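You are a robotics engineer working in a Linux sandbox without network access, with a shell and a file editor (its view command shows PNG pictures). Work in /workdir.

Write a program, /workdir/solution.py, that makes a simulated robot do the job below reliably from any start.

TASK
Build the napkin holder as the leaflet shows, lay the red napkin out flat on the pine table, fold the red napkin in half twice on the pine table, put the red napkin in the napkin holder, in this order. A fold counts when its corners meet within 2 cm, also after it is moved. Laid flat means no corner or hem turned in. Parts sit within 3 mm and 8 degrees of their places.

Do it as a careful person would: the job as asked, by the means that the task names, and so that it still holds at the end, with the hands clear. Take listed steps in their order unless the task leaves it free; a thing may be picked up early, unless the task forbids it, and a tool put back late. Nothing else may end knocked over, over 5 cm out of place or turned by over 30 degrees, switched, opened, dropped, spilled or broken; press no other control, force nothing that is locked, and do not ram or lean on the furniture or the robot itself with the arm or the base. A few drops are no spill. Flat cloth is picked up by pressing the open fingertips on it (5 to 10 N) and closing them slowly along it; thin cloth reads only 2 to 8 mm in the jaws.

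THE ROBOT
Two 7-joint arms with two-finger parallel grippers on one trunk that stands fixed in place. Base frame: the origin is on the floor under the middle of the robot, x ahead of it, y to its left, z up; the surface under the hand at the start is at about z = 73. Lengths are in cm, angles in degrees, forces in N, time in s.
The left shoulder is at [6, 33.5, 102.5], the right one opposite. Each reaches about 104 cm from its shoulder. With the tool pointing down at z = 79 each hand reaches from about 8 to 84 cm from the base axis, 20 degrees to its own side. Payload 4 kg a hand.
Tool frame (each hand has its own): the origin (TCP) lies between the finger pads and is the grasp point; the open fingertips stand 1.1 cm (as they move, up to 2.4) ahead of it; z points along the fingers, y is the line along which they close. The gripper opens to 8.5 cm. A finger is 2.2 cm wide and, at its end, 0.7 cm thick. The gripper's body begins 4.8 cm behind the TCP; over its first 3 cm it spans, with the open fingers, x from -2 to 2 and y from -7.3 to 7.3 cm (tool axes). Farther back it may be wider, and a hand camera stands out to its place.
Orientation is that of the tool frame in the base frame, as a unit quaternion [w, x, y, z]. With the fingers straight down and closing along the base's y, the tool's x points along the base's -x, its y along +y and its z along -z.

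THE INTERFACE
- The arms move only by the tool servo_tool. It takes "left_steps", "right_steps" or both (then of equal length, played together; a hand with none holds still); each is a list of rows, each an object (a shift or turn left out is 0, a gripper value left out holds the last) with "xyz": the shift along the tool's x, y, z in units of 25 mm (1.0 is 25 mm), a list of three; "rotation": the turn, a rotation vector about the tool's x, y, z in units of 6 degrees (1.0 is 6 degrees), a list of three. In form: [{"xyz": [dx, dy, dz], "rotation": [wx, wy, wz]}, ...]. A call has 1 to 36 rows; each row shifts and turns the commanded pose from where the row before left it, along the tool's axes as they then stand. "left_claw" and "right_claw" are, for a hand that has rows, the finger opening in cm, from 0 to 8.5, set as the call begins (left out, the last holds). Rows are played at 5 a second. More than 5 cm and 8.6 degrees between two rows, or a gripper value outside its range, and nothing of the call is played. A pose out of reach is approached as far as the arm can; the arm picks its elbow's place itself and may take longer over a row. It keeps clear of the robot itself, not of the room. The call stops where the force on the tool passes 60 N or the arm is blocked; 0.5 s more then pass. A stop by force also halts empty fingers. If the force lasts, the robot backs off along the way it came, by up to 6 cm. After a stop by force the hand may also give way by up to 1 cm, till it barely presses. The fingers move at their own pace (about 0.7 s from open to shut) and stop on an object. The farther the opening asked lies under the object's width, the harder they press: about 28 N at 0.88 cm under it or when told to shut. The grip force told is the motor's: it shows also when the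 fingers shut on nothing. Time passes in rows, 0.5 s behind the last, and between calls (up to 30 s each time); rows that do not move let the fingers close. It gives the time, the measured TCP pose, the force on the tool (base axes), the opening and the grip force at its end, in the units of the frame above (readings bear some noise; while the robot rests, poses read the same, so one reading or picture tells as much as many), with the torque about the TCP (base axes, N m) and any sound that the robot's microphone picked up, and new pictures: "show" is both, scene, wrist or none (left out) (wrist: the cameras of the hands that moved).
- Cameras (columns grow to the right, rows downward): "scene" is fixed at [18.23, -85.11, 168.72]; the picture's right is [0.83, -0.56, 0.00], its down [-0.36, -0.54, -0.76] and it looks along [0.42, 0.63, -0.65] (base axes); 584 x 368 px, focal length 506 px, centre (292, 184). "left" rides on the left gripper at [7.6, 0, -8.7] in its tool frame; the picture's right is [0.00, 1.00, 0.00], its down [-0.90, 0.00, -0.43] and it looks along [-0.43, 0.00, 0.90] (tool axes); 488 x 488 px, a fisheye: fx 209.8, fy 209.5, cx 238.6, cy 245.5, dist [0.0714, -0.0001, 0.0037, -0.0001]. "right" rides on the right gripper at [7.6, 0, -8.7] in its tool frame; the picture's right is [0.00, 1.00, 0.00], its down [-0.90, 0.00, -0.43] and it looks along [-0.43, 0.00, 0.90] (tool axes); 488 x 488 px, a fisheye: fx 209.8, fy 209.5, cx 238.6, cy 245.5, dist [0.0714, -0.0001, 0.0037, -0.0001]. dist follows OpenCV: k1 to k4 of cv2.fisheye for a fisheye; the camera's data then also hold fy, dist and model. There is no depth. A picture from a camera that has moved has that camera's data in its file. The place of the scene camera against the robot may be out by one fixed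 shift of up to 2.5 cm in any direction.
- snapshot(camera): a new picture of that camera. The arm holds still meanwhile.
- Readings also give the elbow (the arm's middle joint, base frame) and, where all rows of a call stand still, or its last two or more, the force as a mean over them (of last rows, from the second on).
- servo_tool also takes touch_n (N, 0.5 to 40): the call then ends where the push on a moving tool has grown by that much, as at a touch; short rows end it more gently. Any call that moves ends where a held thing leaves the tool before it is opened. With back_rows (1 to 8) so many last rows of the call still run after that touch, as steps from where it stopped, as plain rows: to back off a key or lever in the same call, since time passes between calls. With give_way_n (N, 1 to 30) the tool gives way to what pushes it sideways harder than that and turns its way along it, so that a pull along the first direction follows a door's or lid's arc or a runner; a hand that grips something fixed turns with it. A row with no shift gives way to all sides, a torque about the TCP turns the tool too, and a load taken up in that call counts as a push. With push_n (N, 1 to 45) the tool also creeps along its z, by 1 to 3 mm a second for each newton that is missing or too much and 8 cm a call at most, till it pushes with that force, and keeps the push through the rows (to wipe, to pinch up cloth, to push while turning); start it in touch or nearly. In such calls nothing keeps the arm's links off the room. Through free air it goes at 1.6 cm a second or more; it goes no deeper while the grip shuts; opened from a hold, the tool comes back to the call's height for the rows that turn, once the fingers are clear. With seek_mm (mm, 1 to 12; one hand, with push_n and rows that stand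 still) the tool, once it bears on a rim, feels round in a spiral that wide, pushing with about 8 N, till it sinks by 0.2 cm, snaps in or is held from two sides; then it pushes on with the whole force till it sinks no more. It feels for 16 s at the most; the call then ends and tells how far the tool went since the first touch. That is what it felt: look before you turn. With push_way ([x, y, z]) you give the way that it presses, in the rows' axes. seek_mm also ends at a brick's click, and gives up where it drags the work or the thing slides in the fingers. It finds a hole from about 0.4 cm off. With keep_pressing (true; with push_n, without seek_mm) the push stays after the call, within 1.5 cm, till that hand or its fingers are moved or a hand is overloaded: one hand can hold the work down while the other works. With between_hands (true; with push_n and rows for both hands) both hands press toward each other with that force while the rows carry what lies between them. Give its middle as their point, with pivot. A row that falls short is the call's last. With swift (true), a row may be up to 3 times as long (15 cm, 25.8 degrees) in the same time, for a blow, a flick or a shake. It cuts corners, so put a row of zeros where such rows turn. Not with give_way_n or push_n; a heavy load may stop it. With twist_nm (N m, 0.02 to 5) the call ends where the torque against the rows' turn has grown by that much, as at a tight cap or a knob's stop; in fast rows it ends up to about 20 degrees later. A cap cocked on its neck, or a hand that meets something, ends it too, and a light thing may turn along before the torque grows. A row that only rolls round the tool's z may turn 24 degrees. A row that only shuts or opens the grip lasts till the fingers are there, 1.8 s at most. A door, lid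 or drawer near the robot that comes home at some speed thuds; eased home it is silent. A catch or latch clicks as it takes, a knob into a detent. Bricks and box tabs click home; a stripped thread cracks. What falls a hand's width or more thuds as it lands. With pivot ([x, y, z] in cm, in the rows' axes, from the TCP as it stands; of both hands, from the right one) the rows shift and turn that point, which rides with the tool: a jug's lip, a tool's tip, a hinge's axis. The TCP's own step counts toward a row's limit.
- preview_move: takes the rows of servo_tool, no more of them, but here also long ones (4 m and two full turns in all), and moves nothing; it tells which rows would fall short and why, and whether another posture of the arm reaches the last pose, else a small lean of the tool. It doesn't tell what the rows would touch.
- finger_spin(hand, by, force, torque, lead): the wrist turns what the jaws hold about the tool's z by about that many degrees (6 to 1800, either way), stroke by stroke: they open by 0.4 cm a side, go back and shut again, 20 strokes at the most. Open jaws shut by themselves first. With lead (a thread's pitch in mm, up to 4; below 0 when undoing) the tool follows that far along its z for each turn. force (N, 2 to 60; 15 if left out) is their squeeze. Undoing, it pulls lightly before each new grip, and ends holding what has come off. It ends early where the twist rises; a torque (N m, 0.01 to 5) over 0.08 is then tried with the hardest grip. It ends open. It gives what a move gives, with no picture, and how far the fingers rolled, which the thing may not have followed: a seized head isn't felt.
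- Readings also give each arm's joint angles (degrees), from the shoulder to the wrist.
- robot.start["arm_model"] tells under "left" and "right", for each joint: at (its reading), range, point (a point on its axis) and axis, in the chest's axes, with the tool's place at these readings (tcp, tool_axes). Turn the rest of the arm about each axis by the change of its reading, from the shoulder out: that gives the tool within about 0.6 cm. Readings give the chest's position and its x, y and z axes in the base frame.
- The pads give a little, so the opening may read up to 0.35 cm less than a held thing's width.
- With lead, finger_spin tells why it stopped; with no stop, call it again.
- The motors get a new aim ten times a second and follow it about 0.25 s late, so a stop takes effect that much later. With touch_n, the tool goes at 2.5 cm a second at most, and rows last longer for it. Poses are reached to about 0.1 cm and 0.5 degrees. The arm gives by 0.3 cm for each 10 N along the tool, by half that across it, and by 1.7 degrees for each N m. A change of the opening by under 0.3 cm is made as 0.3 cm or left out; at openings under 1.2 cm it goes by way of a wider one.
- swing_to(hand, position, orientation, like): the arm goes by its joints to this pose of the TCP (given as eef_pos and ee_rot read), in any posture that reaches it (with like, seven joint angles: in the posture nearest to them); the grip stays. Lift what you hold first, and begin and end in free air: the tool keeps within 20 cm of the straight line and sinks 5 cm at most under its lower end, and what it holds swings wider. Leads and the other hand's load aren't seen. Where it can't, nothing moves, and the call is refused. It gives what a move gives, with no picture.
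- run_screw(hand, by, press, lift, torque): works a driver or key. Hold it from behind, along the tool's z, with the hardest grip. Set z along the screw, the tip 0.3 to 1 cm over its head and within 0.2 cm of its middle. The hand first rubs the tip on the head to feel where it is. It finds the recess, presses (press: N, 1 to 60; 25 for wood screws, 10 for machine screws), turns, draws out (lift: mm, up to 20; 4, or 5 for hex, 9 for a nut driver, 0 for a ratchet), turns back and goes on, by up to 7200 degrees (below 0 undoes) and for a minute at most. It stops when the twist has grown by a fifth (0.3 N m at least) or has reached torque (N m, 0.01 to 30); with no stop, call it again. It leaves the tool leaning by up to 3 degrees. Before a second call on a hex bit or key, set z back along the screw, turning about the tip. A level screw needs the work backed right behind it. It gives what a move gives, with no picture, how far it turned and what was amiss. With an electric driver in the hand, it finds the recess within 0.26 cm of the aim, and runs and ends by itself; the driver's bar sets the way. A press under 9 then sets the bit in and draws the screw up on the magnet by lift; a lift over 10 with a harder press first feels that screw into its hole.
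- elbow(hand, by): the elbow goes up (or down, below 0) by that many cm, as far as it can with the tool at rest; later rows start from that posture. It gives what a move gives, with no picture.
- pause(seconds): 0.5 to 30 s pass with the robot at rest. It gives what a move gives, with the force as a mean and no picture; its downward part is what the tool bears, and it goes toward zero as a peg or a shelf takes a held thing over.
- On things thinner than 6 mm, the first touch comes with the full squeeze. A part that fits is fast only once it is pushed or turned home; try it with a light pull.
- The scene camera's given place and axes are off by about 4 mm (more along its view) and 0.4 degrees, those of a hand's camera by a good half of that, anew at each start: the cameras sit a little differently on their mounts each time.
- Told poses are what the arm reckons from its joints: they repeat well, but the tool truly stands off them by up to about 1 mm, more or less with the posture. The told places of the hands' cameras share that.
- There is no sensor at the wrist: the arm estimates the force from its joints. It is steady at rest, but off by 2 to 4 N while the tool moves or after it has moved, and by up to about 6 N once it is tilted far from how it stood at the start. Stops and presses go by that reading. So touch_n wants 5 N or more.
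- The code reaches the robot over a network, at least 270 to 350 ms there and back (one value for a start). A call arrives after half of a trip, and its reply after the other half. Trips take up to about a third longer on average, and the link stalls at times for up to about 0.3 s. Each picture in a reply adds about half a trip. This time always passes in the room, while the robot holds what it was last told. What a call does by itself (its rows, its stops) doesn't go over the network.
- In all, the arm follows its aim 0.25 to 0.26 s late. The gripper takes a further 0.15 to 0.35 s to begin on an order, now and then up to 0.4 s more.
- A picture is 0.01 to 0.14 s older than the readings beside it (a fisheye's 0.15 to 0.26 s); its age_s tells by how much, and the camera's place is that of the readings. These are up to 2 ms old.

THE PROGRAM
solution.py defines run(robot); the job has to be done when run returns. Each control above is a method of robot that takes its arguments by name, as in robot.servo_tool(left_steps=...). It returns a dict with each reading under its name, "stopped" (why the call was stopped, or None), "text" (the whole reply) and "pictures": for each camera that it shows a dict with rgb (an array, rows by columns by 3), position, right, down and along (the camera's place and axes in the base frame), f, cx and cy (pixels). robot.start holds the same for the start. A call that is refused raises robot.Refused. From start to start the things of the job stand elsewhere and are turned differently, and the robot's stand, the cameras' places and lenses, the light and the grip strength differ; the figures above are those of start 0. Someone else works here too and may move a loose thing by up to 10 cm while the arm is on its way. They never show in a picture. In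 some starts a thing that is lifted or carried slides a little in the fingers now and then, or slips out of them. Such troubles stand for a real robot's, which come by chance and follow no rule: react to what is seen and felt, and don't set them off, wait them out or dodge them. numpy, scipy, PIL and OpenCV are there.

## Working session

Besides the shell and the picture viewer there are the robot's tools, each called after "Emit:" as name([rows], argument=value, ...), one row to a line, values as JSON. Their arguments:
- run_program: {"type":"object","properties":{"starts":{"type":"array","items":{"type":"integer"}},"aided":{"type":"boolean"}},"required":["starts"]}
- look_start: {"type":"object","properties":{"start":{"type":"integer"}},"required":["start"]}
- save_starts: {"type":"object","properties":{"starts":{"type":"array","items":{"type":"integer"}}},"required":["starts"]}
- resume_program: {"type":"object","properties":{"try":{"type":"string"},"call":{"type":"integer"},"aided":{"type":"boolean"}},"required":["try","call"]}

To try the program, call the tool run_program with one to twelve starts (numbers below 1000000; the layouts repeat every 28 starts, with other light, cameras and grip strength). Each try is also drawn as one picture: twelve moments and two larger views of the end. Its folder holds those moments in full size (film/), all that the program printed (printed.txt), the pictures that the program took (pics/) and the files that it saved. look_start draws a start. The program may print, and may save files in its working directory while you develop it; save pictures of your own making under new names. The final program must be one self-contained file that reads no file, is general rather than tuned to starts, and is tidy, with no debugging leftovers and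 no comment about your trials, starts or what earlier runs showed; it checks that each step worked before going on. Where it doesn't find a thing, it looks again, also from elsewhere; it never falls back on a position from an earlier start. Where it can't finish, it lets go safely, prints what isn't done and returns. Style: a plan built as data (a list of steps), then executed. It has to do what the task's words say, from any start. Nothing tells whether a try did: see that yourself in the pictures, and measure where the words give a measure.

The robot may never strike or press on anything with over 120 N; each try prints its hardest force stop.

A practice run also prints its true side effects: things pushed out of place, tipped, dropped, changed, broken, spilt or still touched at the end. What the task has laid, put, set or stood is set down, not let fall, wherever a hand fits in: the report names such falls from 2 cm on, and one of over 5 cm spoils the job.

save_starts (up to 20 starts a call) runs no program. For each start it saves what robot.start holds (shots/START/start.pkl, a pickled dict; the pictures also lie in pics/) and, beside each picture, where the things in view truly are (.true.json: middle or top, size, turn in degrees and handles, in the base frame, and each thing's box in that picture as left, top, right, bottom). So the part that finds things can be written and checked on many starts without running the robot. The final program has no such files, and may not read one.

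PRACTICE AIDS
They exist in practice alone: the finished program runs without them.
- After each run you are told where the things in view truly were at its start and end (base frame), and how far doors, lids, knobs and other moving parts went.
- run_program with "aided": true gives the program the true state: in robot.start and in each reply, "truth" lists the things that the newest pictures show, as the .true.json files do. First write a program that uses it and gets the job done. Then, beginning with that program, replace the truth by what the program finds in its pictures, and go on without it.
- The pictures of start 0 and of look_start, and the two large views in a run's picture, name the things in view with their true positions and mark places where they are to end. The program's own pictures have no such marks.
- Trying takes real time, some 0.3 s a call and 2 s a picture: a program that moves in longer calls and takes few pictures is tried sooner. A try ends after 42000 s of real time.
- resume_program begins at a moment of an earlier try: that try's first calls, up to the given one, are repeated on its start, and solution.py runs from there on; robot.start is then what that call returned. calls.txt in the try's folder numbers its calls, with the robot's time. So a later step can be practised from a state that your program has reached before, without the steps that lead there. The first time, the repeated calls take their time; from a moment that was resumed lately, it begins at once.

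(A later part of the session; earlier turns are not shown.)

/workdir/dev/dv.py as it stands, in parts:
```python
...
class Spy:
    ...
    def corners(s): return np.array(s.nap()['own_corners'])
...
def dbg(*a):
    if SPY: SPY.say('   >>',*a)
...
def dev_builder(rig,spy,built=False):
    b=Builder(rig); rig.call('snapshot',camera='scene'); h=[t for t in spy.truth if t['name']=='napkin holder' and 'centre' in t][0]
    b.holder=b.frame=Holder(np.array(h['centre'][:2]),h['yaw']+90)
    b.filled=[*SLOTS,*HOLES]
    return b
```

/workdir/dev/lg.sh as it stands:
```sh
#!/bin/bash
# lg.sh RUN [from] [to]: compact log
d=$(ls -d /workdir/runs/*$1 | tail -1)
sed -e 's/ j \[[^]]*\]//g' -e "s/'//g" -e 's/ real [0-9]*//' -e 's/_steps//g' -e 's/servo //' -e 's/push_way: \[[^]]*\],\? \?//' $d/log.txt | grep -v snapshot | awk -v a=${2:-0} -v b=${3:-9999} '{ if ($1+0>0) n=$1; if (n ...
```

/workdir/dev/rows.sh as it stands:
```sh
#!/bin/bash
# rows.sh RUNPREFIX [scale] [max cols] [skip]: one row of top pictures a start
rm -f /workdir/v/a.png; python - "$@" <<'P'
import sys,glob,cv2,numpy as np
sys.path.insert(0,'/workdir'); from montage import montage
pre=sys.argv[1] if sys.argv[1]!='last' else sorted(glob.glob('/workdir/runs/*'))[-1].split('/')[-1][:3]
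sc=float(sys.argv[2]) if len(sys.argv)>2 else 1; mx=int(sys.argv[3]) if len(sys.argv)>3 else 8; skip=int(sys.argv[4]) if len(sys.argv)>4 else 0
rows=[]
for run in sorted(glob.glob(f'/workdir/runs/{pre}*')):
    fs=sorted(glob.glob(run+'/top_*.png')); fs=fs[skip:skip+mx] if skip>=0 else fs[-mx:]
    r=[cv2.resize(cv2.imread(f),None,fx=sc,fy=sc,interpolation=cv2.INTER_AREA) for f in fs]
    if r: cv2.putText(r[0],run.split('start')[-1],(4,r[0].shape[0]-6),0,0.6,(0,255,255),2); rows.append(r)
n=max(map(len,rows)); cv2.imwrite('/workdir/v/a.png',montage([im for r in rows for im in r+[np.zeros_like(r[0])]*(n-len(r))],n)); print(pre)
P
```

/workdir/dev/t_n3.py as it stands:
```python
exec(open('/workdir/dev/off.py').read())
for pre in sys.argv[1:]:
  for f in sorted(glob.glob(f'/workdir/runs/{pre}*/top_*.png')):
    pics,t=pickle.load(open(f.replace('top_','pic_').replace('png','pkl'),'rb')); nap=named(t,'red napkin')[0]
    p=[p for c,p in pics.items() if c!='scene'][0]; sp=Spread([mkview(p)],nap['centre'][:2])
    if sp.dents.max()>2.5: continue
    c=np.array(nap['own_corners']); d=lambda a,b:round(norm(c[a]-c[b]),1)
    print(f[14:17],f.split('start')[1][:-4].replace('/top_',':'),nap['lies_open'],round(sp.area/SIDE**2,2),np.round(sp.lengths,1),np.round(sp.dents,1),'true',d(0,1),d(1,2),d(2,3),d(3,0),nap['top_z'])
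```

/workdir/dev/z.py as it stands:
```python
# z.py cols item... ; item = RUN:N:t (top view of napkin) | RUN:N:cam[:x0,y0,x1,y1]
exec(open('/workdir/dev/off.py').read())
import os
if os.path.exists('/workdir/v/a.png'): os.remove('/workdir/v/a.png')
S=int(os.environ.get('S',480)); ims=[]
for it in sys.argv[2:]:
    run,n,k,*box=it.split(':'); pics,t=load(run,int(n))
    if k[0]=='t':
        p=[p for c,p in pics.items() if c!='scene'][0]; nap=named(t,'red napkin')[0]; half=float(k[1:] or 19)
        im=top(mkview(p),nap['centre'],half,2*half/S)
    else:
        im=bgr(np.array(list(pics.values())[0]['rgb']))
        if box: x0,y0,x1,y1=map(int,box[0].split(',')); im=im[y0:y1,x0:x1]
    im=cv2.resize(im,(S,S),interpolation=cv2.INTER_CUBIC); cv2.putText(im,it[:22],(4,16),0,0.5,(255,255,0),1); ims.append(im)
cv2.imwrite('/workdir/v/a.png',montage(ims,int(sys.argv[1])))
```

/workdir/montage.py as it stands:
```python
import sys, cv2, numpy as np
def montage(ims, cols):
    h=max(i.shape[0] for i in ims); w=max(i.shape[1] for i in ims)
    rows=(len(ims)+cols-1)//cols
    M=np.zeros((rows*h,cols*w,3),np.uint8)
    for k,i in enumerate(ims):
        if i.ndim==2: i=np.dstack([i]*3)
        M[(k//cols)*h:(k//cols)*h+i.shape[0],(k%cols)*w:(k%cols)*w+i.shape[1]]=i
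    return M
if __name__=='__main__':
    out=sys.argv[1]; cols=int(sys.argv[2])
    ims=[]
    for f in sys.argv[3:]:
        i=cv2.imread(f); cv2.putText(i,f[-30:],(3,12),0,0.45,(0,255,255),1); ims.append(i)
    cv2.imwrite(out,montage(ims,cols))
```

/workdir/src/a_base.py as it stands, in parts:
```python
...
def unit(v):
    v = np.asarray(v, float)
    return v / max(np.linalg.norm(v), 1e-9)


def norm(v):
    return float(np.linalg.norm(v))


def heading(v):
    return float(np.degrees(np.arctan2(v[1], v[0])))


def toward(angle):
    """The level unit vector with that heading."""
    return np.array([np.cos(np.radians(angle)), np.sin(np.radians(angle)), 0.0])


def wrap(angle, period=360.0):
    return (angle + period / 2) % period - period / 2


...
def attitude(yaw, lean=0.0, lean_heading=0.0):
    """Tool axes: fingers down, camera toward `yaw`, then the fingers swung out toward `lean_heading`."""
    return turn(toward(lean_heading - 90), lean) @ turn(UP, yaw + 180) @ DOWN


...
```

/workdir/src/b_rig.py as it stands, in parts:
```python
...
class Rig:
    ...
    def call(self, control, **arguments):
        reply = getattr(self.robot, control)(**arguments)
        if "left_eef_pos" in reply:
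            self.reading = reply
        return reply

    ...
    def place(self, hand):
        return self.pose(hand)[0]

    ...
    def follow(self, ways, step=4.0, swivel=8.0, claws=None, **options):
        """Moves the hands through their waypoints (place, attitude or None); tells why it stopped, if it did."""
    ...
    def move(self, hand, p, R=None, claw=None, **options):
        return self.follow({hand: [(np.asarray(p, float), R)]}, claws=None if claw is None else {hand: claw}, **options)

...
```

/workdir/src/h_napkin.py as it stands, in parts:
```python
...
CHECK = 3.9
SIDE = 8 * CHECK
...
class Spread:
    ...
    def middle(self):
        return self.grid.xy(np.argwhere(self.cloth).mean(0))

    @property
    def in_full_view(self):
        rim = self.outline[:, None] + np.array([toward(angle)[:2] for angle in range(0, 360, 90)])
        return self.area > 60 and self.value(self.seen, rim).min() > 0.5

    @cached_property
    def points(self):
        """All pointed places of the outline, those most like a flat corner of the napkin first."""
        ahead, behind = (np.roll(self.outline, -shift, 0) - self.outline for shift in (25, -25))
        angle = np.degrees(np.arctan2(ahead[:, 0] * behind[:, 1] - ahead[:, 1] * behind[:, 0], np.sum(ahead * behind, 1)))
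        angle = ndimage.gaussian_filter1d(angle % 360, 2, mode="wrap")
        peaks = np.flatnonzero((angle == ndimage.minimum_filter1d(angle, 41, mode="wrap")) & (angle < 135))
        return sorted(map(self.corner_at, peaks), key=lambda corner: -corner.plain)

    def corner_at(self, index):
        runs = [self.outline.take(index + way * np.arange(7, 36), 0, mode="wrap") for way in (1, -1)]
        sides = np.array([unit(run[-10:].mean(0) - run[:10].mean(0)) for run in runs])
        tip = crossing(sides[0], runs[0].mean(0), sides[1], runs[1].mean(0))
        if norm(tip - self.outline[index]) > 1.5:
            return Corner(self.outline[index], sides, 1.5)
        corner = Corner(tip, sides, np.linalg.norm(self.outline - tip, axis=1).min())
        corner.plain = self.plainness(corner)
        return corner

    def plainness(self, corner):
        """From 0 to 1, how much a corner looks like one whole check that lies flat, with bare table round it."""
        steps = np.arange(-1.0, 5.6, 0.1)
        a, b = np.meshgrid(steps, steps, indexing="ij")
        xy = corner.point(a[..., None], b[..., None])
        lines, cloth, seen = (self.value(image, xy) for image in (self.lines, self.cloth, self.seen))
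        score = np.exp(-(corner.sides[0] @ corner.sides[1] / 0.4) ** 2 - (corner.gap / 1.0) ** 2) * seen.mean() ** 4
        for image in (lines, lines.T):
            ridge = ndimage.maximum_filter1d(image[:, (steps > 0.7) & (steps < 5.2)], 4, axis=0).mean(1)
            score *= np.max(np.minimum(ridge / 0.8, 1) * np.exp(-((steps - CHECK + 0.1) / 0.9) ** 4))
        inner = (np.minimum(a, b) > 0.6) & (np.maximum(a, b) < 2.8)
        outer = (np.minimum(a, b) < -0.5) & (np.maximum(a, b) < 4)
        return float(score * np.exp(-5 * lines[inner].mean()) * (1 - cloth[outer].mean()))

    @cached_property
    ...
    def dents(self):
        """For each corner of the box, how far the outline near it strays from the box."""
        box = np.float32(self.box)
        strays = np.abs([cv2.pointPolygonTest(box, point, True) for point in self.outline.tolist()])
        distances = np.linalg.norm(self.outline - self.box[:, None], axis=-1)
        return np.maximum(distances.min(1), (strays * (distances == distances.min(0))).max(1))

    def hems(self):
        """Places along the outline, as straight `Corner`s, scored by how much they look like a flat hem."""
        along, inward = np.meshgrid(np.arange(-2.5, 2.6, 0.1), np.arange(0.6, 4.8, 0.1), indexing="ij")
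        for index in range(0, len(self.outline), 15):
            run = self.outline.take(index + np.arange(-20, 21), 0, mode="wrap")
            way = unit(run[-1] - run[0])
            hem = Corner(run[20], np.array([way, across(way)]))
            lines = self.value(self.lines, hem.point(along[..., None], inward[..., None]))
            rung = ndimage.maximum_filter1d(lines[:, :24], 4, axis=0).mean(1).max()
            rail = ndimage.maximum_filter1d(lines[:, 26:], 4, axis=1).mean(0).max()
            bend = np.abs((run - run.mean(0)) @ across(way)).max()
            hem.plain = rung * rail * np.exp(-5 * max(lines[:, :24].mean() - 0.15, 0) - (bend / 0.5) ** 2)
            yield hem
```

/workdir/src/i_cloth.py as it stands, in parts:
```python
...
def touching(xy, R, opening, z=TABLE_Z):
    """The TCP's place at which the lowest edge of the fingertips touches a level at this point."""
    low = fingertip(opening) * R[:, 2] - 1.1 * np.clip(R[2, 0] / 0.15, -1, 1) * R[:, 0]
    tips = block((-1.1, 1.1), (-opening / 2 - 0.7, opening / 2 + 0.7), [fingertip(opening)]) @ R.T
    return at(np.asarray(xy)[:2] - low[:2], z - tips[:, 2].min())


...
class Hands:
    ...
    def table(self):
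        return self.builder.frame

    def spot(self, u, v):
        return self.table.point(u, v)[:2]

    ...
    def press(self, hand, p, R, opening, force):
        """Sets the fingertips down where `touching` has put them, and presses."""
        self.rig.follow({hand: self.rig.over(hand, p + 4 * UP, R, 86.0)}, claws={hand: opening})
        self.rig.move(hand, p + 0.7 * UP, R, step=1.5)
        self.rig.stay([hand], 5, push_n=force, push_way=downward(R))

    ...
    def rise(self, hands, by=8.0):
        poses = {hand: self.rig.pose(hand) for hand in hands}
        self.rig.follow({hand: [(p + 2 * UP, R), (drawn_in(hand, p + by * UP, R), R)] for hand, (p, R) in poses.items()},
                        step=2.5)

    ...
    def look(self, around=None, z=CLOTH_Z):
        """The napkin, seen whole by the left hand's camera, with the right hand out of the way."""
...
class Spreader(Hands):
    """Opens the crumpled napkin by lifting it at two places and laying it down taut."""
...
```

Emit:
run_program(starts=[2,30,58,86,114,142], aided=true)

```text
start 2: the program ran to its end; ended at 258 s after 140 calls; force stops 0; side effects: none; picture: runs/028_start2/film.png
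truly, at the start (base frame, cm): napkin holder middle [66.6, -3.2, 75.0], turned -95.0 degrees; long picket fence middle [68.8, -38.4, 75.1], turned 155.0 degrees; long picket fence middle [72.0, -26.5, 76.3], turned -95.0 degrees; long picket fence middle [62.9, -23.1, 76.3], turned -149.0 degrees; turned green tree middle [76.7, -29.4, 77.4], turned 173.0 degrees; turned green tree middle [58.9, -40.7, 74.3], turned -136.0 degrees; turned green tree middle [54.4, -19.4, 77.4], turned -122.0 degrees; turned green tree middle [54.9, -27.3, 77.4], turned 177.0 degrees; red napkin middle [85.5, 27.2, 74.5], its own corners [[88.8, 30.2, 73.1], [92.7, 23.7, 73.5], [87.0, 14.4, 73.2], [76.0, 36.8, 73.1]], 35% lying open; pine table top [62.4, -24.5, 73.0], turned -95.0 degrees; napkin holder top [66.6, -3.2, 75.8], turned -95.0 degrees; brown project board middle [65.9, -11.4, 73.6], turned -95.0 degrees
truly, at the end (base frame, cm): napkin holder middle [66.6, -3.2, 75.0], turned -95.0 degrees; long picket fence middle [68.8, -38.4, 75.1], turned 155.0 degrees; long picket fence middle [72.0, -26.5, 76.3], turned -95.0 degrees; long picket fence middle [62.9, -23.1, 76.3], turned -149.0 degrees; turned green tree middle [76.7, -29.4, 77.4], turned 173.0 degrees; turned green tree middle [58.9, -40.7, 74.3], turned -136.0 degrees; turned green tree middle [54.4, -19.4, 77.4], turned -122.0 degrees; turned green tree middle [54.9, -27.3, 77.4], turned 177.0 degrees; red napkin middle [46.1, 36.1, 73.5], its own corners [[55.0, 47.3, 74.1], [53.1, 23.1, 73.2], [52.2, 21.7, 73.1], [55.1, 47.5, 73.1]], 42% lying open; pine table top [62.4, -24.5, 73.0], turned -95.0 degrees; napkin holder top [66.6, -3.2, 75.8], turned -95.0 degrees; brown project board middle [65.9,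 -11.4, 73.6], turned -95.0 degrees

start 30: the program ran to its end; ended at 265 s after 140 calls; force stops 0; side effects: none; picture: runs/028_start30/film.png
truly, at the start (base frame, cm): napkin holder middle [66.6, -3.2, 75.0], turned -95.0 degrees; long picket fence middle [68.8, -38.4, 75.1], turned 155.0 degrees; long picket fence middle [72.0, -26.5, 76.3], turned -95.0 degrees; long picket fence middle [62.9, -23.1, 76.3], turned -149.0 degrees; turned green tree middle [76.7, -29.4, 77.4], turned 173.0 degrees; turned green tree middle [58.9, -40.7, 74.3], turned -136.0 degrees; turned green tree middle [54.4, -19.4, 77.4], turned -122.0 degrees; turned green tree middle [54.9, -27.3, 77.4], turned 177.0 degrees; red napkin middle [85.5, 27.2, 74.5], its own corners [[88.8, 30.2, 73.1], [92.7, 23.7, 73.5], [87.0, 14.4, 73.2], [76.0, 36.8, 73.1]], 35% lying open; pine table top [62.4, -24.5, 73.0], turned -95.0 degrees; napkin holder top [66.6, -3.2, 75.8], turned -95.0 degrees; brown project board middle [65.9, -11.4, 73.6], turned -95.0 degrees; green t-shirt middle [72.1, -62.3, 76.3], its own corners (two of the hem, then the upper outer ends) [[65.5, -62.4, 73.1], [70.4, -62.3, 73.1], [74.6, -72.5, 73.1], [67.3, -54.6, 73.1]], the middle of its top edge [79.8, -64.3, 73.2], 19% lying open
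truly, at the end (base frame, cm): napkin holder middle [66.6, -3.2, 75.0], turned -95.0 degrees; long picket fence middle [68.8, -38.4, 75.1], turned 155.0 degrees; long picket fence middle [72.0, -26.5, 76.3], turned -95.0 degrees; long picket fence middle [62.9, -23.1, 76.3], turned -149.0 degrees; turned green tree middle [76.7, -29.4, 77.4], turned 173.0 degrees; turned green tree middle [58.9, -40.7, 74.3], turned -136.0 degrees; turned green tree middle [54.4, -19.4, 77.4], turned -122.0 degrees; turned green tree middle [54.9, -27.3, 77.4], turned 177.0 degrees; red napkin middle [45.6, 35.3, 73.3], its own corners [[54.8, 48.2, 74.0], [52.2, 20.8, 73.3], [51.7, 20.7, 73.1], [54.9, 48.4, 73.1]], 47% lying open; pine table top [62.4, -24.5, 73.0], turned -95.0 degrees; napkin holder top [66.6, -3.2, 75.8], turned -95.0 degrees; brown project board middle [65.9, -11.4, 73.6], turned -95.0 degrees

start 58: the program ran to its end; ended at 280 s after 140 calls; force stops 0; side effects: none; picture: runs/028_start58/film.png
truly, at the start (base frame, cm): napkin holder middle [66.6, -3.2, 75.0], turned -95.0 degrees; long picket fence middle [68.8, -38.4, 75.1], turned 155.0 degrees; long picket fence middle [72.0, -26.5, 76.3], turned -95.0 degrees; long picket fence middle [62.9, -23.1, 76.3], turned -149.0 degrees; turned green tree middle [76.7, -29.4, 77.4], turned 173.0 degrees; turned green tree middle [58.9, -40.7, 74.3], turned -136.0 degrees; turned green tree middle [54.4, -19.4, 77.4], turned -122.0 degrees; turned green tree middle [54.9, -27.3, 77.4], turned 177.0 degrees; red napkin middle [85.5, 27.2, 74.5], its own corners [[88.8, 30.2, 73.1], [92.7, 23.7, 73.5], [87.0, 14.4, 73.2], [76.0, 36.8, 73.1]], 35% lying open; pine table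 top [62.4, -24.5, 73.0], turned -95.0 degrees; napkin holder top [66.6, -3.2, 75.8], turned -95.0 degrees; brown project board middle [65.9, -11.4, 73.6], turned -95.0 degrees
truly, at the end (base frame, cm): napkin holder middle [66.6, -3.2, 75.0], turned -95.0 degrees; long picket fence middle [68.8, -38.4, 75.1], turned 155.0 degrees; long picket fence middle [72.0, -26.5, 76.3], turned -95.0 degrees; long picket fence middle [62.9, -23.1, 76.3], turned -149.0 degrees; turned green tree middle [76.7, -29.4, 77.4], turned 173.0 degrees; turned green tree middle [58.9, -40.7, 74.3], turned -136.0 degrees; turned green tree middle [54.4, -19.4, 77.4], turned -122.0 degrees; turned green tree middle [54.9, -27.3, 77.4], turned 177.0 degrees; red napkin middle [44.8, 33.7, 73.3], its own corners [[55.2, 46.1, 73.5], [49.4, 18.6, 73.6], [48.5, 17.4, 73.1], [52.3, 44.2, 73.1]], 46% lying open; pine table top [62.4, -24.5, 73.0], turned -95.0 degrees; napkin holder top [66.6, -3.2, 75.8], turned -95.0 degrees; brown project board middle [65.9, -11.4, 73.6], turned -95.0 degrees

start 86: the program ran to its end; ended at 267 s after 140 calls; force stops 0; side effects: none; picture: runs/028_start86/film.png
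truly, at the start (base frame, cm): napkin holder middle [66.6, -3.2, 75.0], turned -95.0 degrees; long picket fence middle [68.8, -38.4, 75.1], turned 155.0 degrees; long picket fence middle [72.0, -26.5, 76.3], turned -95.0 degrees; long picket fence middle [62.9, -23.1, 76.3], turned -149.0 degrees; turned green tree middle [76.7, -29.4, 77.4], turned 173.0 degrees; turned green tree middle [58.9, -40.7, 74.3], turned -136.0 degrees; turned green tree middle [54.4, -19.4, 77.4], turned -122.0 degrees; turned green tree middle [54.9, -27.3, 77.4], turned 177.0 degrees; red napkin middle [85.5, 27.2, 74.5], its own corners [[88.8, 30.2, 73.1], [92.7, 23.7, 73.5], [87.0, 14.4, 73.2], [76.0, 36.8, 73.1]], 35% lying open; pine table top [62.4, -24.5, 73.0], turned -95.0 degrees; napkin holder top [66.6, -3.2, 75.8], turned -95.0 degrees; brown project board middle [65.9, -11.4, 73.6], turned -95.0 degrees
truly, at the end (base frame, cm): napkin holder middle [66.6, -3.2, 75.0], turned -95.0 degrees; long picket fence middle [68.8, -38.4, 75.1], turned 155.0 degrees; long picket fence middle [72.0, -26.5, 76.3], turned -95.0 degrees; long picket fence middle [62.9, -23.1, 76.3], turned -149.0 degrees; turned green tree middle [76.7, -29.4, 77.4], turned 173.0 degrees; turned green tree middle [58.9, -40.7, 74.3], turned -136.0 degrees; turned green tree middle [54.4, -19.4, 77.4], turned -122.0 degrees; turned green tree middle [54.9, -27.3, 77.4], turned 177.0 degrees; red napkin middle [44.5, 37.1, 73.4], its own corners [[49.5, 52.7, 73.1], [50.4, 50.6, 73.3], [55.1, 25.2, 73.1], [52.3, 24.2, 73.1]], 48% lying open; pine table top [62.4, -24.5, 73.0], turned -95.0 degrees; napkin holder top [66.6, -3.2, 75.8], turned -95.0 degrees; brown project board middle [65.9,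 -11.4, 73.6], turned -95.0 degrees

start 114: the program ran to its end; ended at 291 s after 149 calls; force stops 0; side effects: none; picture: runs/028_start114/film.png
truly, at the start (base frame, cm): napkin holder middle [66.6, -3.2, 75.0], turned -95.0 degrees; long picket fence middle [68.8, -38.4, 75.1], turned 155.0 degrees; long picket fence middle [72.0, -26.5, 76.3], turned -95.0 degrees; long picket fence middle [62.9, -23.1, 76.3], turned -149.0 degrees; turned green tree middle [76.7, -29.4, 77.4], turned 173.0 degrees; turned green tree middle [58.9, -40.7, 74.3], turned -136.0 degrees; turned green tree middle [54.4, -19.4, 77.4], turned -122.0 degrees; turned green tree middle [54.9, -27.3, 77.4], turned 177.0 degrees; red napkin middle [85.5, 27.2, 74.5], its own corners [[88.8, 30.2, 73.1], [92.7, 23.7, 73.5], [87.0, 14.4, 73.2], [76.0, 36.8, 73.1]], 35% lying open; pine table top [62.4, -24.5, 73.0], turned -95.0 degrees; napkin holder top [66.6, -3.2, 75.8], turned -95.0 degrees; brown project board middle [65.9, -11.4, 73.6], turned -95.0 degrees; green t-shirt middle [72.1, -62.3, 76.3], its own corners (two of the hem, then the upper outer ends) [[65.5, -62.4, 73.1], [70.4, -62.3, 73.1], [74.6, -72.5, 73.1], [67.3, -54.6, 73.1]], the middle of its top edge [79.8, -64.3, 73.2], 19% lying open
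truly, at the end (base frame, cm): napkin holder middle [66.6, -3.2, 75.0], turned -95.0 degrees; long picket fence middle [68.8, -38.4, 75.1], turned 155.0 degrees; long picket fence middle [72.0, -26.5, 76.3], turned -95.0 degrees; long picket fence middle [62.9, -23.1, 76.3], turned -149.0 degrees; turned green tree middle [76.7, -29.4, 77.4], turned 173.0 degrees; turned green tree middle [58.9, -40.7, 74.3], turned -136.0 degrees; turned green tree middle [54.4, -19.4, 77.4], turned -122.0 degrees; turned green tree middle [54.9, -27.3, 77.4], turned 177.0 degrees; red napkin middle [45.2, 38.2, 73.5], its own corners [[52.2, 50.3, 73.1], [52.6, 48.9, 73.5], [54.4, 27.5, 73.2], [54.4, 26.7, 73.1]], 41% lying open; pine table top [62.4, -24.5, 73.0], turned -95.0 degrees; napkin holder top [66.6, -3.2, 75.8], turned -95.0 degrees; brown project board middle [65.9, -11.4, 73.6], turned -95.0 degrees

start 142: the program ran to its end; ended at 265 s after 140 calls; force stops 0; side effects: none; picture: runs/028_start142/film.png
truly, at the start (base frame, cm): napkin holder middle [66.6, -3.1, 75.0], turned -95.0 degrees; long picket fence middle [68.8, -38.3, 75.1], turned 155.0 degrees; long picket fence middle [72.0, -26.5, 76.3], turned -95.0 degrees; long picket fence middle [62.9, -23.1, 76.3], turned -149.0 degrees; turned green tree middle [76.7, -29.4, 77.4], turned 173.0 degrees; turned green tree middle [58.9, -40.7, 74.3], turned -136.0 degrees; turned green tree middle [54.4, -19.4, 77.4], turned -122.0 degrees; turned green tree middle [54.9, -27.3, 77.4], turned 177.0 degrees; red napkin middle [85.5, 27.3, 74.5], its own corners [[88.8, 30.2, 73.1], [92.7, 23.7, 73.5], [87.0, 14.4, 73.2], [76.0, 36.9, 73.1]], 35% lying open; pine table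 top [62.5, -24.5, 73.0], turned -95.0 degrees; napkin holder top [66.6, -3.1, 75.8], turned -95.0 degrees; brown project board middle [65.9, -11.4, 73.6], turned -95.0 degrees
truly, at the end (base frame, cm): napkin holder middle [66.6, -3.1, 75.0], turned -95.0 degrees; long picket fence middle [68.8, -38.3, 75.1], turned 155.0 degrees; long picket fence middle [72.0, -26.5, 76.3], turned -95.0 degrees; long picket fence middle [62.9, -23.1, 76.3], turned -149.0 degrees; turned green tree middle [76.7, -29.4, 77.4], turned 173.0 degrees; turned green tree middle [58.9, -40.7, 74.3], turned -136.0 degrees; turned green tree middle [54.4, -19.4, 77.4], turned -122.0 degrees; turned green tree middle [54.9, -27.3, 77.4], turned 177.0 degrees; red napkin middle [43.8, 34.5, 73.3], its own corners [[54.7, 45.6, 73.7], [50.0, 20.1, 73.1], [48.4, 18.5, 73.8], [52.9, 48.9, 73.1]], 49% lying open; pine table top [62.5, -24.5, 73.0], turned -95.0 degrees; napkin holder top [66.6, -3.1, 75.8], turned -95.0 degrees; brown project board middle [65.9, -11.4, 73.6], turned -95.0 degrees
```

```bash
cd /workdir; for s in 2 30 58 86 114 142; do echo == $s; W=170 dev/lg.sh 028_start$s | grep '>>' | sed -n '/pinch/,$p' | grep -e trial -e 'pinch ' -e look | sed 's/look .*\]\]/look/' | cut -c7- ; done; n=$(dev/lg.sh 028_start30 | grep trial | awk '{print $7}'); m=$(dev/lg.sh 028_start2 | grep trial | awk '{print $7}'); S=260 python dev/z.py 6 $(for k in $m; do echo 028_start2:$k:l:160,200,320,360; done; for k in $n; do echo 028_start30:$k:l:160,200,320,360; done)
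```

```text
== 2
pinch True 0.19
pinch True 0.19
look 0.51 top 74.5 sides 31.3 1.3 31.7 1.2 diag 32.0 31.0
trial 7 4.4 (7.8, 1.5) 69 w 0.68 tq -0.08 moved [-3.6, 2.8, 1.9, -3.0] top 77.6
trial 7 4.4 (7.8, 7.5) 82 w 0.24 tq -0.04 moved [-2.6, 2.3, 2.4, -4.0] top 79.2
trial 7 4.4 (-7.8, 1.5) 95 w 0.24 tq 0.05 moved [0.7, 2.5, 3.9, 0.7] top 77.7
trial 7 4.4 (-7.8, 7.5) 108 w 0.24 tq -0.15 moved [-0.9, 1.7, 1.3, -0.5] top 78.1
trial 7 4.4 (0, 1.5) 121 w 0.92 tq -0.02 moved [-0.7, 1.8, 1.3, -0.2] top 77.2
trial 7 4.4 (0, 7.5) 134 w 0.24 tq -0.16 moved [-1.9, 1.9, 1.9, -1.6] top 78.4
look 0.42 top 76.2 sides 24.3 1.7 26.0 1.0 diag 25.8 24.5
== 30
pinch True 0.17
pinch True 0.2
look 0.5 top 74.3 sides 31.2 0.8 31.6 1.0 diag 31.6 31.2
trial 14 4.4 (7.8, 1.5) 69 w 0.35 tq -0.09 moved [-2.6, 1.8, 1.7, -2.6] top 76.7
trial 14 4.4 (7.8, 7.5) 82 w 0.84 tq -0.07 moved [-2.1, 0.5, 0.5, -2.3] top 76.9
trial 14 4.4 (-7.8, 1.5) 95 w 0.29 tq 0.01 moved [0.8, 3.2, 2.9, 0.7] top 77.2
trial 14 4.4 (-7.8, 7.5) 108 w 0.23 tq -0.11 moved [-0.3, 3.8, 4.8, -0.4] top 77.8
trial 14 4.4 (0, 1.5) 121 w 0.29 tq -0.05 moved [-1.5, 0.2, -0.4, -1.5] top 76.6
trial 14 4.4 (0, 7.5) 134 w 0.23 tq -0.32 moved [-1.4, 0.6, 0.6, -1.3] top 78.7
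look 0.47 top 74.8 sides 27.5 0.5 27.9 0.9 diag 27.7 27.7
== 58
pinch True 0.2
pinch True 0.24
look 0.51 top 74.4 sides 31.3 0.9 29.2 3.7 diag 31.8 28.8
trial 25 4.4 (7.8, 1.5) 69 w 1.0 tq 0.08 moved [-2.8, 1.9, 1.9, -1.9] top 76.1
trial 25 4.4 (7.8, 7.5) 82 w 1.0 tq -0.13 moved [-1.0, 0.6, 0.3, -1.0] top 76.3
trial 25 4.4 (-7.8, 1.5) 95 w 0.2 tq 0.09 moved [-1.2, 2.7, 1.5, -1.1] top 76.2
trial 25 4.4 (-7.8, 7.5) 108 w 0.28 tq 0.5 moved [-1.4, 2.1, 2.6, -1.6] top 77.6
trial 25 4.4 (0, 1.5) 121 w 0.32 tq 0.28 moved [-2.2, 0.9, -0.5, -1.7] top 76.2
trial 25 4.4 (0, 7.5) 134 w 0.28 tq 0.06 moved [0.0, 0.8, 0.9, -0.3] top 78.8
look 0.46 top 74.7 sides 28.1 1.6 27.1 3.5 diag 29.5 25.8
== 86
pinch True 0.19
pinch True 0.19
look 0.5 top 75.6 sides 3.2 29.1 0.9 31.2 diag 32.1 28.2
trial 14 3.2 (7.8, 1.5) 69 w 0.16 tq -0.18 moved [-0.5, -0.5, 1.3, 0.7] top 76.8
trial 14 3.2 (7.8, 7.5) 82 w 0.16 tq -0.14 moved [0.3, -0.4, 0.9, 0.4] top 76.7
trial 14 3.2 (-7.8, 1.5) 95 w 0.19 tq -0.21 moved [0.0, 0.1, 3.1, 0.4] top 76.5
trial 14 3.2 (-7.8, 7.5) 108 w 0.19 tq 0.04 moved [-1.2, -1.2, 2.2, 1.5] top 77.1
trial 14 3.2 (0, 1.5) 121 w 0.19 tq -0.15 moved [-0.5, -0.7, -0.4, -0.2] top 76.6
trial 14 3.2 (0, 7.5) 134 w 0.16 tq -0.12 moved [-0.5, -0.5, 0.4, -0.1] top 76.5
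look 0.48 top 75.2 sides 2.3 25.8 3.0 28.6 diag 28.1 26.5
== 114
pinch True 0.24
pinch True 0.19
look 0.49 top 75.5 sides 0.8 31.1 0.8 31.2 diag 31.6 30.7
trial 14 5.6 (7.8, 1.5) 78 w 0.29 tq -0.03 moved [-3.9, -4.7, 3.5, 2.9] top 78.0
trial 14 5.6 (7.8, 7.5) 91 w 0.24 tq -0.39 moved [-2.5, -1.7, 1.4, 1.4] top 77.9
trial 14 5.6 (-7.8, 1.5) 104 w 0.91 tq 0.08 moved [0.3, 0.3, 3.7, 1.7] top 77.2
trial 14 5.6 (-7.8, 7.5) 117 w 0.35 tq 0.07 moved [-1.4, -1.4, 3.0, 6.0] top 79.4
trial 14 5.6 (0, 1.5) 130 w 0.8 tq -0.07 moved [-1.8, -2.1, -0.1, -0.5] top 78.6
trial 14 5.6 (0, 7.5) 143 w 0.29 tq -0.08 moved [-0.4, -0.6, 0.3, -0.3] top 78.2
look 0.41 top 75.6 sides 1.5 21.5 0.8 23.7 diag 22.9 22.3
== 142
pinch True 0.2
pinch True 0.2
look 0.5 top 74.4 sides 31.1 0.6 31.6 0.9 diag 31.5 31.2
trial 4 4.4 (7.8, 1.5) 69 w 0.0 tq 0.23 moved [-0.3, 0.0, 0.0, -0.1] top 74.4
trial 4 4.4 (7.8, 7.5) 82 w 0.0 tq 0.08 moved [0.0, 0.0, 0.0, 0.0] top 74.4
trial 4 4.4 (-7.8, 1.5) 95 w 0.0 tq 0.12 moved [0.0, 0.0, 0.0, 0.0] top 74.2
trial 4 4.4 (-7.8, 7.5) 108 w 0.0 tq 0.09 moved [0.0, 0.0, 0.0, 0.0] top 74.2
trial 4 4.4 (0, 1.5) 121 w 0.2 tq 0.13 moved [-2.3, 2.4, 0.5, -0.4] top 77.1
trial 4 4.4 (0, 7.5) 134 w 0.24 tq 0.15 moved [-2.5, 2.3, 1.8, -2.2] top 78.6
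look 0.49 top 75.1 sides 25.9 2.4 30.7 3.8 diag 27.8 28.9
```

View /workdir/v/a.png

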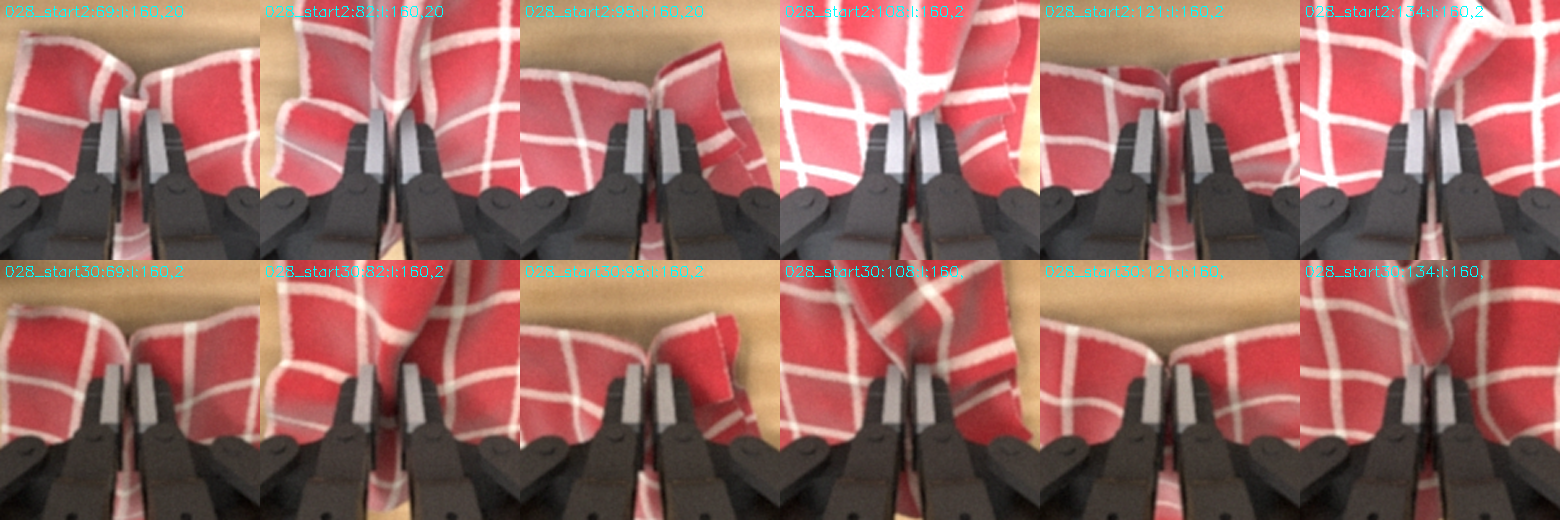

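```bash
cd /workdir; python - <<'P'
s=open('src/h_napkin.py').read()
s=s.replace('''    def hems(self):''','''    @cached_property
    def square(self):
        """Where the corners would be if all of the napkin lay as its visible checks do."""
        sides = np.roll(self.box, -1, 0) - self.box
        rough = np.degrees(np.angle(np.sum((sides @ (1, 1j)) ** 4))) / 4
        on_lines, cloth = (self.grid.xy(np.argwhere(image > 0.5)[::3]) for image in (self.lines, self.cloth))

        def beat(angle):
            return np.exp(2j * np.pi * (on_lines @ toward(angle)[:2]) / CHECK).sum()

        yaw = max(rough + np.arange(-12, 12, 0.5), key=lambda angle: abs(beat(angle)) + abs(beat(angle + 90)))
        axes, middle = np.array([toward(yaw)[:2], toward(yaw + 90)[:2]]), []
        for axis in axes:
            along = cloth @ axis
            nearest = along.mean() + wrap(np.angle(beat(heading(axis))) / (2 * np.pi) * CHECK - along.mean(), CHECK)
            middle.append(min(nearest + CHECK * np.array([0, -1, 1]), key=lambda m: np.sum(np.abs(along - m) > SIDE / 2 + 0.4)))
        return (middle + SIDE / 2 * np.array([(1, 1), (-1, 1), (-1, -1), (1, -1)])) @ axes

    def shortfall(self):
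        """The point of the whole napkin's rim that is farthest from any cloth, and the outline's point nearest to it."""
        rim = np.concatenate(np.linspace(self.square, np.roll(self.square, -1, 0), 12, endpoint=False))
        distances = np.linalg.norm(rim[:, None] - self.outline, axis=-1)
        worst = np.argmax(distances.min(1))
        return rim[worst], self.outline[distances[worst].argmin()]

    def hems(self):''')
open('src/h_napkin.py','w').write(s)
s=open('dev/t_n3.py').read()
s=s.replace("if sp.dents.max()>2.5: continue","if sp.area<0.8*SIDE**2: continue\n    a,b=sp.shortfall()")
s=s.replace("np.round(sp.lengths,1),np.round(sp.dents,1)","'short',round(norm(a-b),1),'dent',round(sp.dents.max(),1),'off',np.round(np.linalg.norm(c[:,None,:2]-sp.square,axis=-1).min(1),1)")
open('dev/t_n3.py','w').write(s)
P
python dev/t_n3.py 025 027 028
cat > solution.py <<'P'
exec(open('/workdir/dev/off.py').read())
def run(robot):
    global SPY
    SPY=spy=Spy(robot); rig=Rig(spy); b=dev_builder(rig,spy)
    s=Spreader(rig,b); sp=s.look()
    def note(tag): rig.call('snapshot',camera='scene'); dbg(tag,spy.n,spy.corners().tolist())
    for over in (6,10):
        a,c=sp.shortfall(); out=unit(a-c); m=sp.square.mean(0); dbg('short',norm(a-c))
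        spin=wrap(s.table.yaw+180-heading(out)); R=attitude(-spin/2); p=touching(m,R,7.0); R1=attitude(spin/2)
        s.press('left',p,R,7.0,9.0); z=rig.place('left')[2]; reach=(c-m)@out
        o=dict(push_n=9.0,step=1.2,swivel=6)
        dbg(rig.follow({'left':[(at(s.spot(-19,37),z),R),(at(s.spot(-19,37),z),R1)]},**o)); note('turned')
        z=rig.place('left')[2]; dbg(rig.move('left',at(s.spot(-42-over+reach,37),z),**o)); note('over')
        z=rig.place('left')[2]; dbg(rig.move('left',at(s.spot(-18,37),z),**o)); note('back')
        s.rise(['left']); sp=s.look()
P
```

```text
025 106:040 0.89 0.9 short 2.9 dent 0.7 off [4.7 0.9 0.8 5.3] true 25.6 30.3 25.7 30.7 73.9
025 106:066 0.88 0.9 short 3.0 dent 1.3 off [4.7 0.6 1.3 5.4] true 25.9 29.8 25.6 30.9 74.0
025 106:092 0.83 0.84 short 5.5 dent 1.3 off [7.8 1.5 1.1 5.1] true 23.6 30.9 26.4 26.3 75.7
025 22:040 0.97 0.94 short 1.6 dent 0.7 off [0.2 0.7 0.7 0.2] true 30.7 29.9 31.2 31.1 74.2
025 50:040 0.96 0.94 short 3.0 dent 1.9 off [0.3 2.8 1.  0.6] true 31.0 27.5 30.9 31.0 74.2
025 78:012 0.89 0.87 short 6.8 dent 3.6 off [13.   1.2  0.4  0.6] true 19.9 30.6 31.4 27.2 76.0
025 78:014 0.89 0.91 short 6.9 dent 3.2 off [13.1  1.1  0.4  0.6] true 19.9 30.6 31.4 27.2 76.0
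025 78:040 0.96 0.97 short 1.0 dent 0.7 off [0.3 0.9 0.6 0.4] true 31.0 30.5 30.9 31.2 74.2
027 138:038 0.94 0.94 short 3.3 dent 1.7 off [0.4 3.5 0.2 0.7] true 27.8 30.1 31.4 30.2 75.0
027 195:066 0.8 0.8 short 8.3 dent 2.2 off [ 1.7 13.6  1.5  0.4] true 16.6 29.6 31.3 31.2 75.8
027 195:092 0.95 0.96 short 2.8 dent 2.3 off [0.7 4.8 0.5 0.8] true 28.0 27.9 31.2 29.9 74.2
027 212:038 0.89 0.88 short 4.5 dent 0.8 off [0.5 0.6 8.4 1. ] true 31.3 30.0 22.2 30.7 74.9
027 212:048 0.9 0.88 short 4.6 dent 0.9 off [0.4 0.6 8.4 1. ] true 31.2 30.0 22.2 30.8 74.9
027 212:074 0.9 0.89 short 4.5 dent 0.9 off [0.7 0.5 8.5 0.5] true 31.3 31.3 22.5 30.9 74.5
027 212:084 0.9 0.88 short 4.6 dent 0.9 off [0.4 0.4 8.7 0.7] true 31.3 31.3 22.5 30.6 74.5
027 41:038 0.97 0.96 short 1.0 dent 0.6 off [0.2 0.6 0.8 0.4] true 30.8 30.3 30.9 30.9 73.9
027 7:040 0.88 0.89 short 4.2 dent 1.5 off [0.4 1.1 6.8 0.4] true 30.9 23.9 30.0 30.8 74.8
027 7:050 0.88 0.89 short 4.2 dent 1.6 off [0.7 1.1 6.9 0.5] true 31.0 23.9 30.0 30.6 74.8
027 7:076 0.94 0.96 short 1.8 dent 1.2 off [4.6 0.9 0.7 0.7] true 30.3 30.6 30.5 26.0 74.6
027 76:038 0.91 0.89 short 3.6 dent 0.7 off [0.5 0.9 5.6 0.8] true 30.3 26.0 30.1 30.2 74.7
027 76:064 0.97 0.94 short 1.9 dent 0.9 off [0.6 0.2 0.7 1.2] true 31.6 30.6 30.6 30.1 74.4
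027 89:040 0.96 0.96 short 2.1 dent 1.1 off [1.  2.3 0.5 0.3] true 29.0 30.3 31.5 29.9 74.3
028 114:047 0.97 0.94 short 1.5 dent 0.8 off [0.5 0.9 0.8 0.6] true 30.4 30.6 31.2 30.6 73.9
028 142:038 0.97 0.95 short 1.4 dent 0.6 off [0.4 0.4 0.8 0.4] true 31.2 30.9 30.5 30.6 74.0
028 2:038 0.97 0.97 short 1.1 dent 0.7 off [0.8 0.4 1.7 0.4] true 31.2 30.0 29.7 30.5 75.0
028 30:038 0.98 0.94 short 1.2 dent 0.7 off [0.5 0.2 1.5 0.2] true 31.1 30.0 30.4 30.8 75.0
028 58:038 0.96 0.95 short 1.9 dent 0.9 off [0.4 0.3 0.5 3.4] true 31.1 31.1 28.8 28.1 73.8
028 86:038 0.95 0.93 short 3.0 dent 1.3 off [0.3 2.6 0.6 0.6] true 28.4 30.2 31.1 30.8 74.3
```

Emit:
resume_program(try="025_start106", call=40, aided=true)

```text
start 106: the program ran to its end; ended at 150 s after 28 calls; force stops 0; side effects: none; picture: runs/029_start106/film.png
truly, at the start (base frame, cm): napkin holder middle [72.1, -11.5, 75.0], turned -94.0 degrees; long picket fence middle [66.9, -38.8, 76.3], turned 118.0 degrees; long picket fence middle [78.9, -30.6, 76.3], turned -1.0 degrees; long picket fence middle [76.9, -46.9, 73.6], turned 162.0 degrees; turned green tree middle [73.8, -35.1, 77.4], turned -111.0 degrees; turned green tree middle [66.1, -46.8, 76.2], turned 56.0 degrees; turned green tree middle [54.0, -23.2, 76.2], turned 72.0 degrees; turned green tree middle [50.8, -31.0, 76.2], turned -42.0 degrees; red napkin middle [88.5, 22.4, 74.4], its own corners [[91.2, 25.4, 73.0], [95.7, 18.2, 73.4], [91.0, 9.9, 73.3], [78.3, 32.1, 73.2]], 34% lying open; pine table top [67.3, -32.5, 73.0], turned -94.0 degrees; napkin holder top [72.1, -11.5, 75.8], turned -94.0 degrees
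truly, at the end (base frame, cm): napkin holder middle [72.1, -11.5, 75.0], turned -94.0 degrees; long picket fence middle [66.9, -38.8, 76.3], turned 118.0 degrees; long picket fence middle [78.9, -30.6, 76.3], turned -1.0 degrees; long picket fence middle [76.9, -46.9, 73.6], turned 162.0 degrees; turned green tree middle [73.8, -35.1, 77.4], turned -111.0 degrees; turned green tree middle [66.1, -46.8, 76.2], turned 56.0 degrees; turned green tree middle [54.0, -23.2, 76.2], turned 72.0 degrees; turned green tree middle [50.8, -31.0, 76.2], turned -42.0 degrees; red napkin middle [55.5, 26.4, 73.7], its own corners [[51.0, 10.8, 73.1], [37.6, 23.9, 73.1], [54.0, 42.9, 73.1], [63.6, 35.7, 73.1]], 56% lying open; pine table top [67.3, -32.5, 73.0], turned -94.0 degrees; napkin holder top [72.1, -11.5, 75.8], turned -94.0 degrees; brown project board middle [71.4, -19.8, 73.6], turned -94.0 degrees
```

Emit:
resume_program(try="027_start195", call=92, aided=true)

```text
start 195: the program ran to its end; ended at 256 s after 28 calls; force stops 0; side effects: none; picture: runs/030_start195/film.png
truly, at the start (base frame, cm): napkin holder middle [67.0, -9.9, 75.0], turned -92.0 degrees; long picket fence middle [75.7, -27.8, 76.3], turned -12.0 degrees; long picket fence middle [65.8, -33.9, 76.3], turned -178.0 degrees; long picket fence middle [76.1, -43.5, 75.8], turned -39.0 degrees; turned green tree middle [61.0, -39.6, 77.4], turned -33.0 degrees; turned green tree middle [67.1, -44.0, 76.2], turned 18.0 degrees; turned green tree middle [49.7, -27.4, 76.2], turned 81.0 degrees; turned green tree middle [49.7, -35.4, 76.2], turned 8.0 degrees; red napkin middle [72.0, 29.5, 74.4], its own corners [[76.4, 33.6, 73.1], [79.7, 25.1, 73.4], [70.3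, 23.3, 73.1], [62.7, 39.7, 73.2]], 36% lying open; pine table top [63.2, -31.1, 73.0], turned -92.0 degrees; napkin holder top [67.0, -9.9, 75.8], turned -92.0 degrees; brown project board middle [66.7, -18.2, 73.6], turned -92.0 degrees
truly, at the end (base frame, cm): napkin holder middle [67.0, -9.9, 75.0], turned -92.0 degrees; long picket fence middle [75.7, -27.8, 76.3], turned -12.0 degrees; long picket fence middle [65.8, -33.9, 76.3], turned -178.0 degrees; long picket fence middle [76.1, -43.5, 75.8], turned -39.0 degrees; turned green tree middle [61.0, -39.6, 77.4], turned -33.0 degrees; turned green tree middle [67.1, -44.0, 76.2], turned 18.0 degrees; turned green tree middle [49.7, -27.4, 76.2], turned 81.0 degrees; turned green tree middle [49.7, -35.4, 76.2], turned 8.0 degrees; red napkin middle [49.4, 26.5, 73.6], its own corners [[54.4, 9.2, 73.2], [34.8, 17.6, 73.1], [37.3, 42.4, 73.1], [65.6, 30.6, 74.0]], 65% lying open; pine table top [63.2, -31.1, 73.0], turned -92.0 degrees; napkin holder top [67.0, -9.9, 75.8], turned -92.0 degrees; brown project board middle [66.7, -18.2, 73.6], turned -92.0 degrees
```

```bash
cd /workdir; dev/rows.sh '0[23][90]_start1' 0.8; for s in 029_start106 030_start195; do dev/lg.sh $s | grep '>>' | grep -v None | tr -d ' '; done
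```

```text
0[23][90]_start1
>>look[[46.2,41.5,73.1],[71.8,42.0,73.1],[73.3,11.7,73.1],[47.6,10.8,73.1]]0.89top73.9sides25.630.325.730.7diag40.339.5
>>short2.8959424869897474
>>turned9[[46.3,42.5,73.1],[71.0,41.2,73.1],[70.0,11.8,73.1],[45.8,12.1,73.1]]
>>over11[[39.3,43.3,73.1],[61.0,38.7,73.1],[54.9,10.6,73.1],[38.2,12.9,73.1]]
>>back13[[48.5,44.0,73.1],[65.4,40.4,73.2],[64.1,9.8,73.1],[44.8,13.7,73.1]]
>>look[[48.6,44.0,73.1],[65.3,40.4,73.2],[64.2,9.8,73.1],[44.8,13.7,73.1]]0.67top75.5sides17.130.619.830.5diag37.633.7
>>short8.562158144936957
>>turned21[[44.7,17.1,73.1],[40.1,28.1,73.2],[64.6,39.8,73.1],[71.8,26.4,73.1]]
>>stoppedinrow19(lefthand):theheldthingleftthetool;thecommandedposeisnowthemeasuredone
>>over23[[36.9,10.2,73.1],[31.8,24.7,58.2],[41.7,43.1,73.1],[49.6,35.6,73.1]]
>>back25[[49.9,10.9,73.1],[37.0,23.9,73.1],[53.6,42.6,73.1],[63.4,35.5,73.1]]
>>look[[51.0,10.8,73.1],[37.6,23.9,73.1],[54.0,42.9,73.1],[63.6,35.7,73.1]]0.56top76.8sides18.725.112.027.9diag32.228.6
>>look[[31.7,44.3,73.4],[59.4,40.2,73.1],[61.0,12.3,73.1],[29.9,14.5,74.1]]0.95top74.2sides28.027.931.229.9diag43.439.1
>>short2.781995356337293
>>turned9[[35.3,16.4,73.3],[40.8,37.0,73.1],[62.9,39.4,73.1],[54.9,12.0,73.3]]
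>>over11[[34.9,9.0,73.4],[29.9,35.8,73.1],[51.1,43.3,73.1],[54.3,15.0,73.6]]
>>back13[[39.6,11.0,73.3],[34.1,31.6,73.1],[55.0,46.3,73.1],[63.3,16.0,74.0]]
>>look[[39.6,11.0,73.3],[34.1,31.6,73.1],[55.0,46.3,73.1],[63.3,16.0,74.0]]0.74top75.5sides21.325.631.424.2diag38.533.1
>>short7.5391965292331005
>>turned21[[42.5,11.3,73.2],[38.3,25.6,73.1],[48.4,44.6,73.1],[65.0,19.8,74.0]]
>>over23[[42.4,10.6,73.3],[26.5,17.0,68.0],[25.5,45.5,69.7],[49.8,31.1,74.0]]
>>back25[[54.4,9.2,73.2],[34.8,17.6,73.1],[37.3,42.4,73.1],[65.6,30.6,74.0]]
>>look[[54.4,9.2,73.2],[34.8,17.6,73.1],[37.3,42.4,73.1],[65.6,30.6,74.0]]0.65top76.4sides21.324.930.724.2diag37.333.4
```

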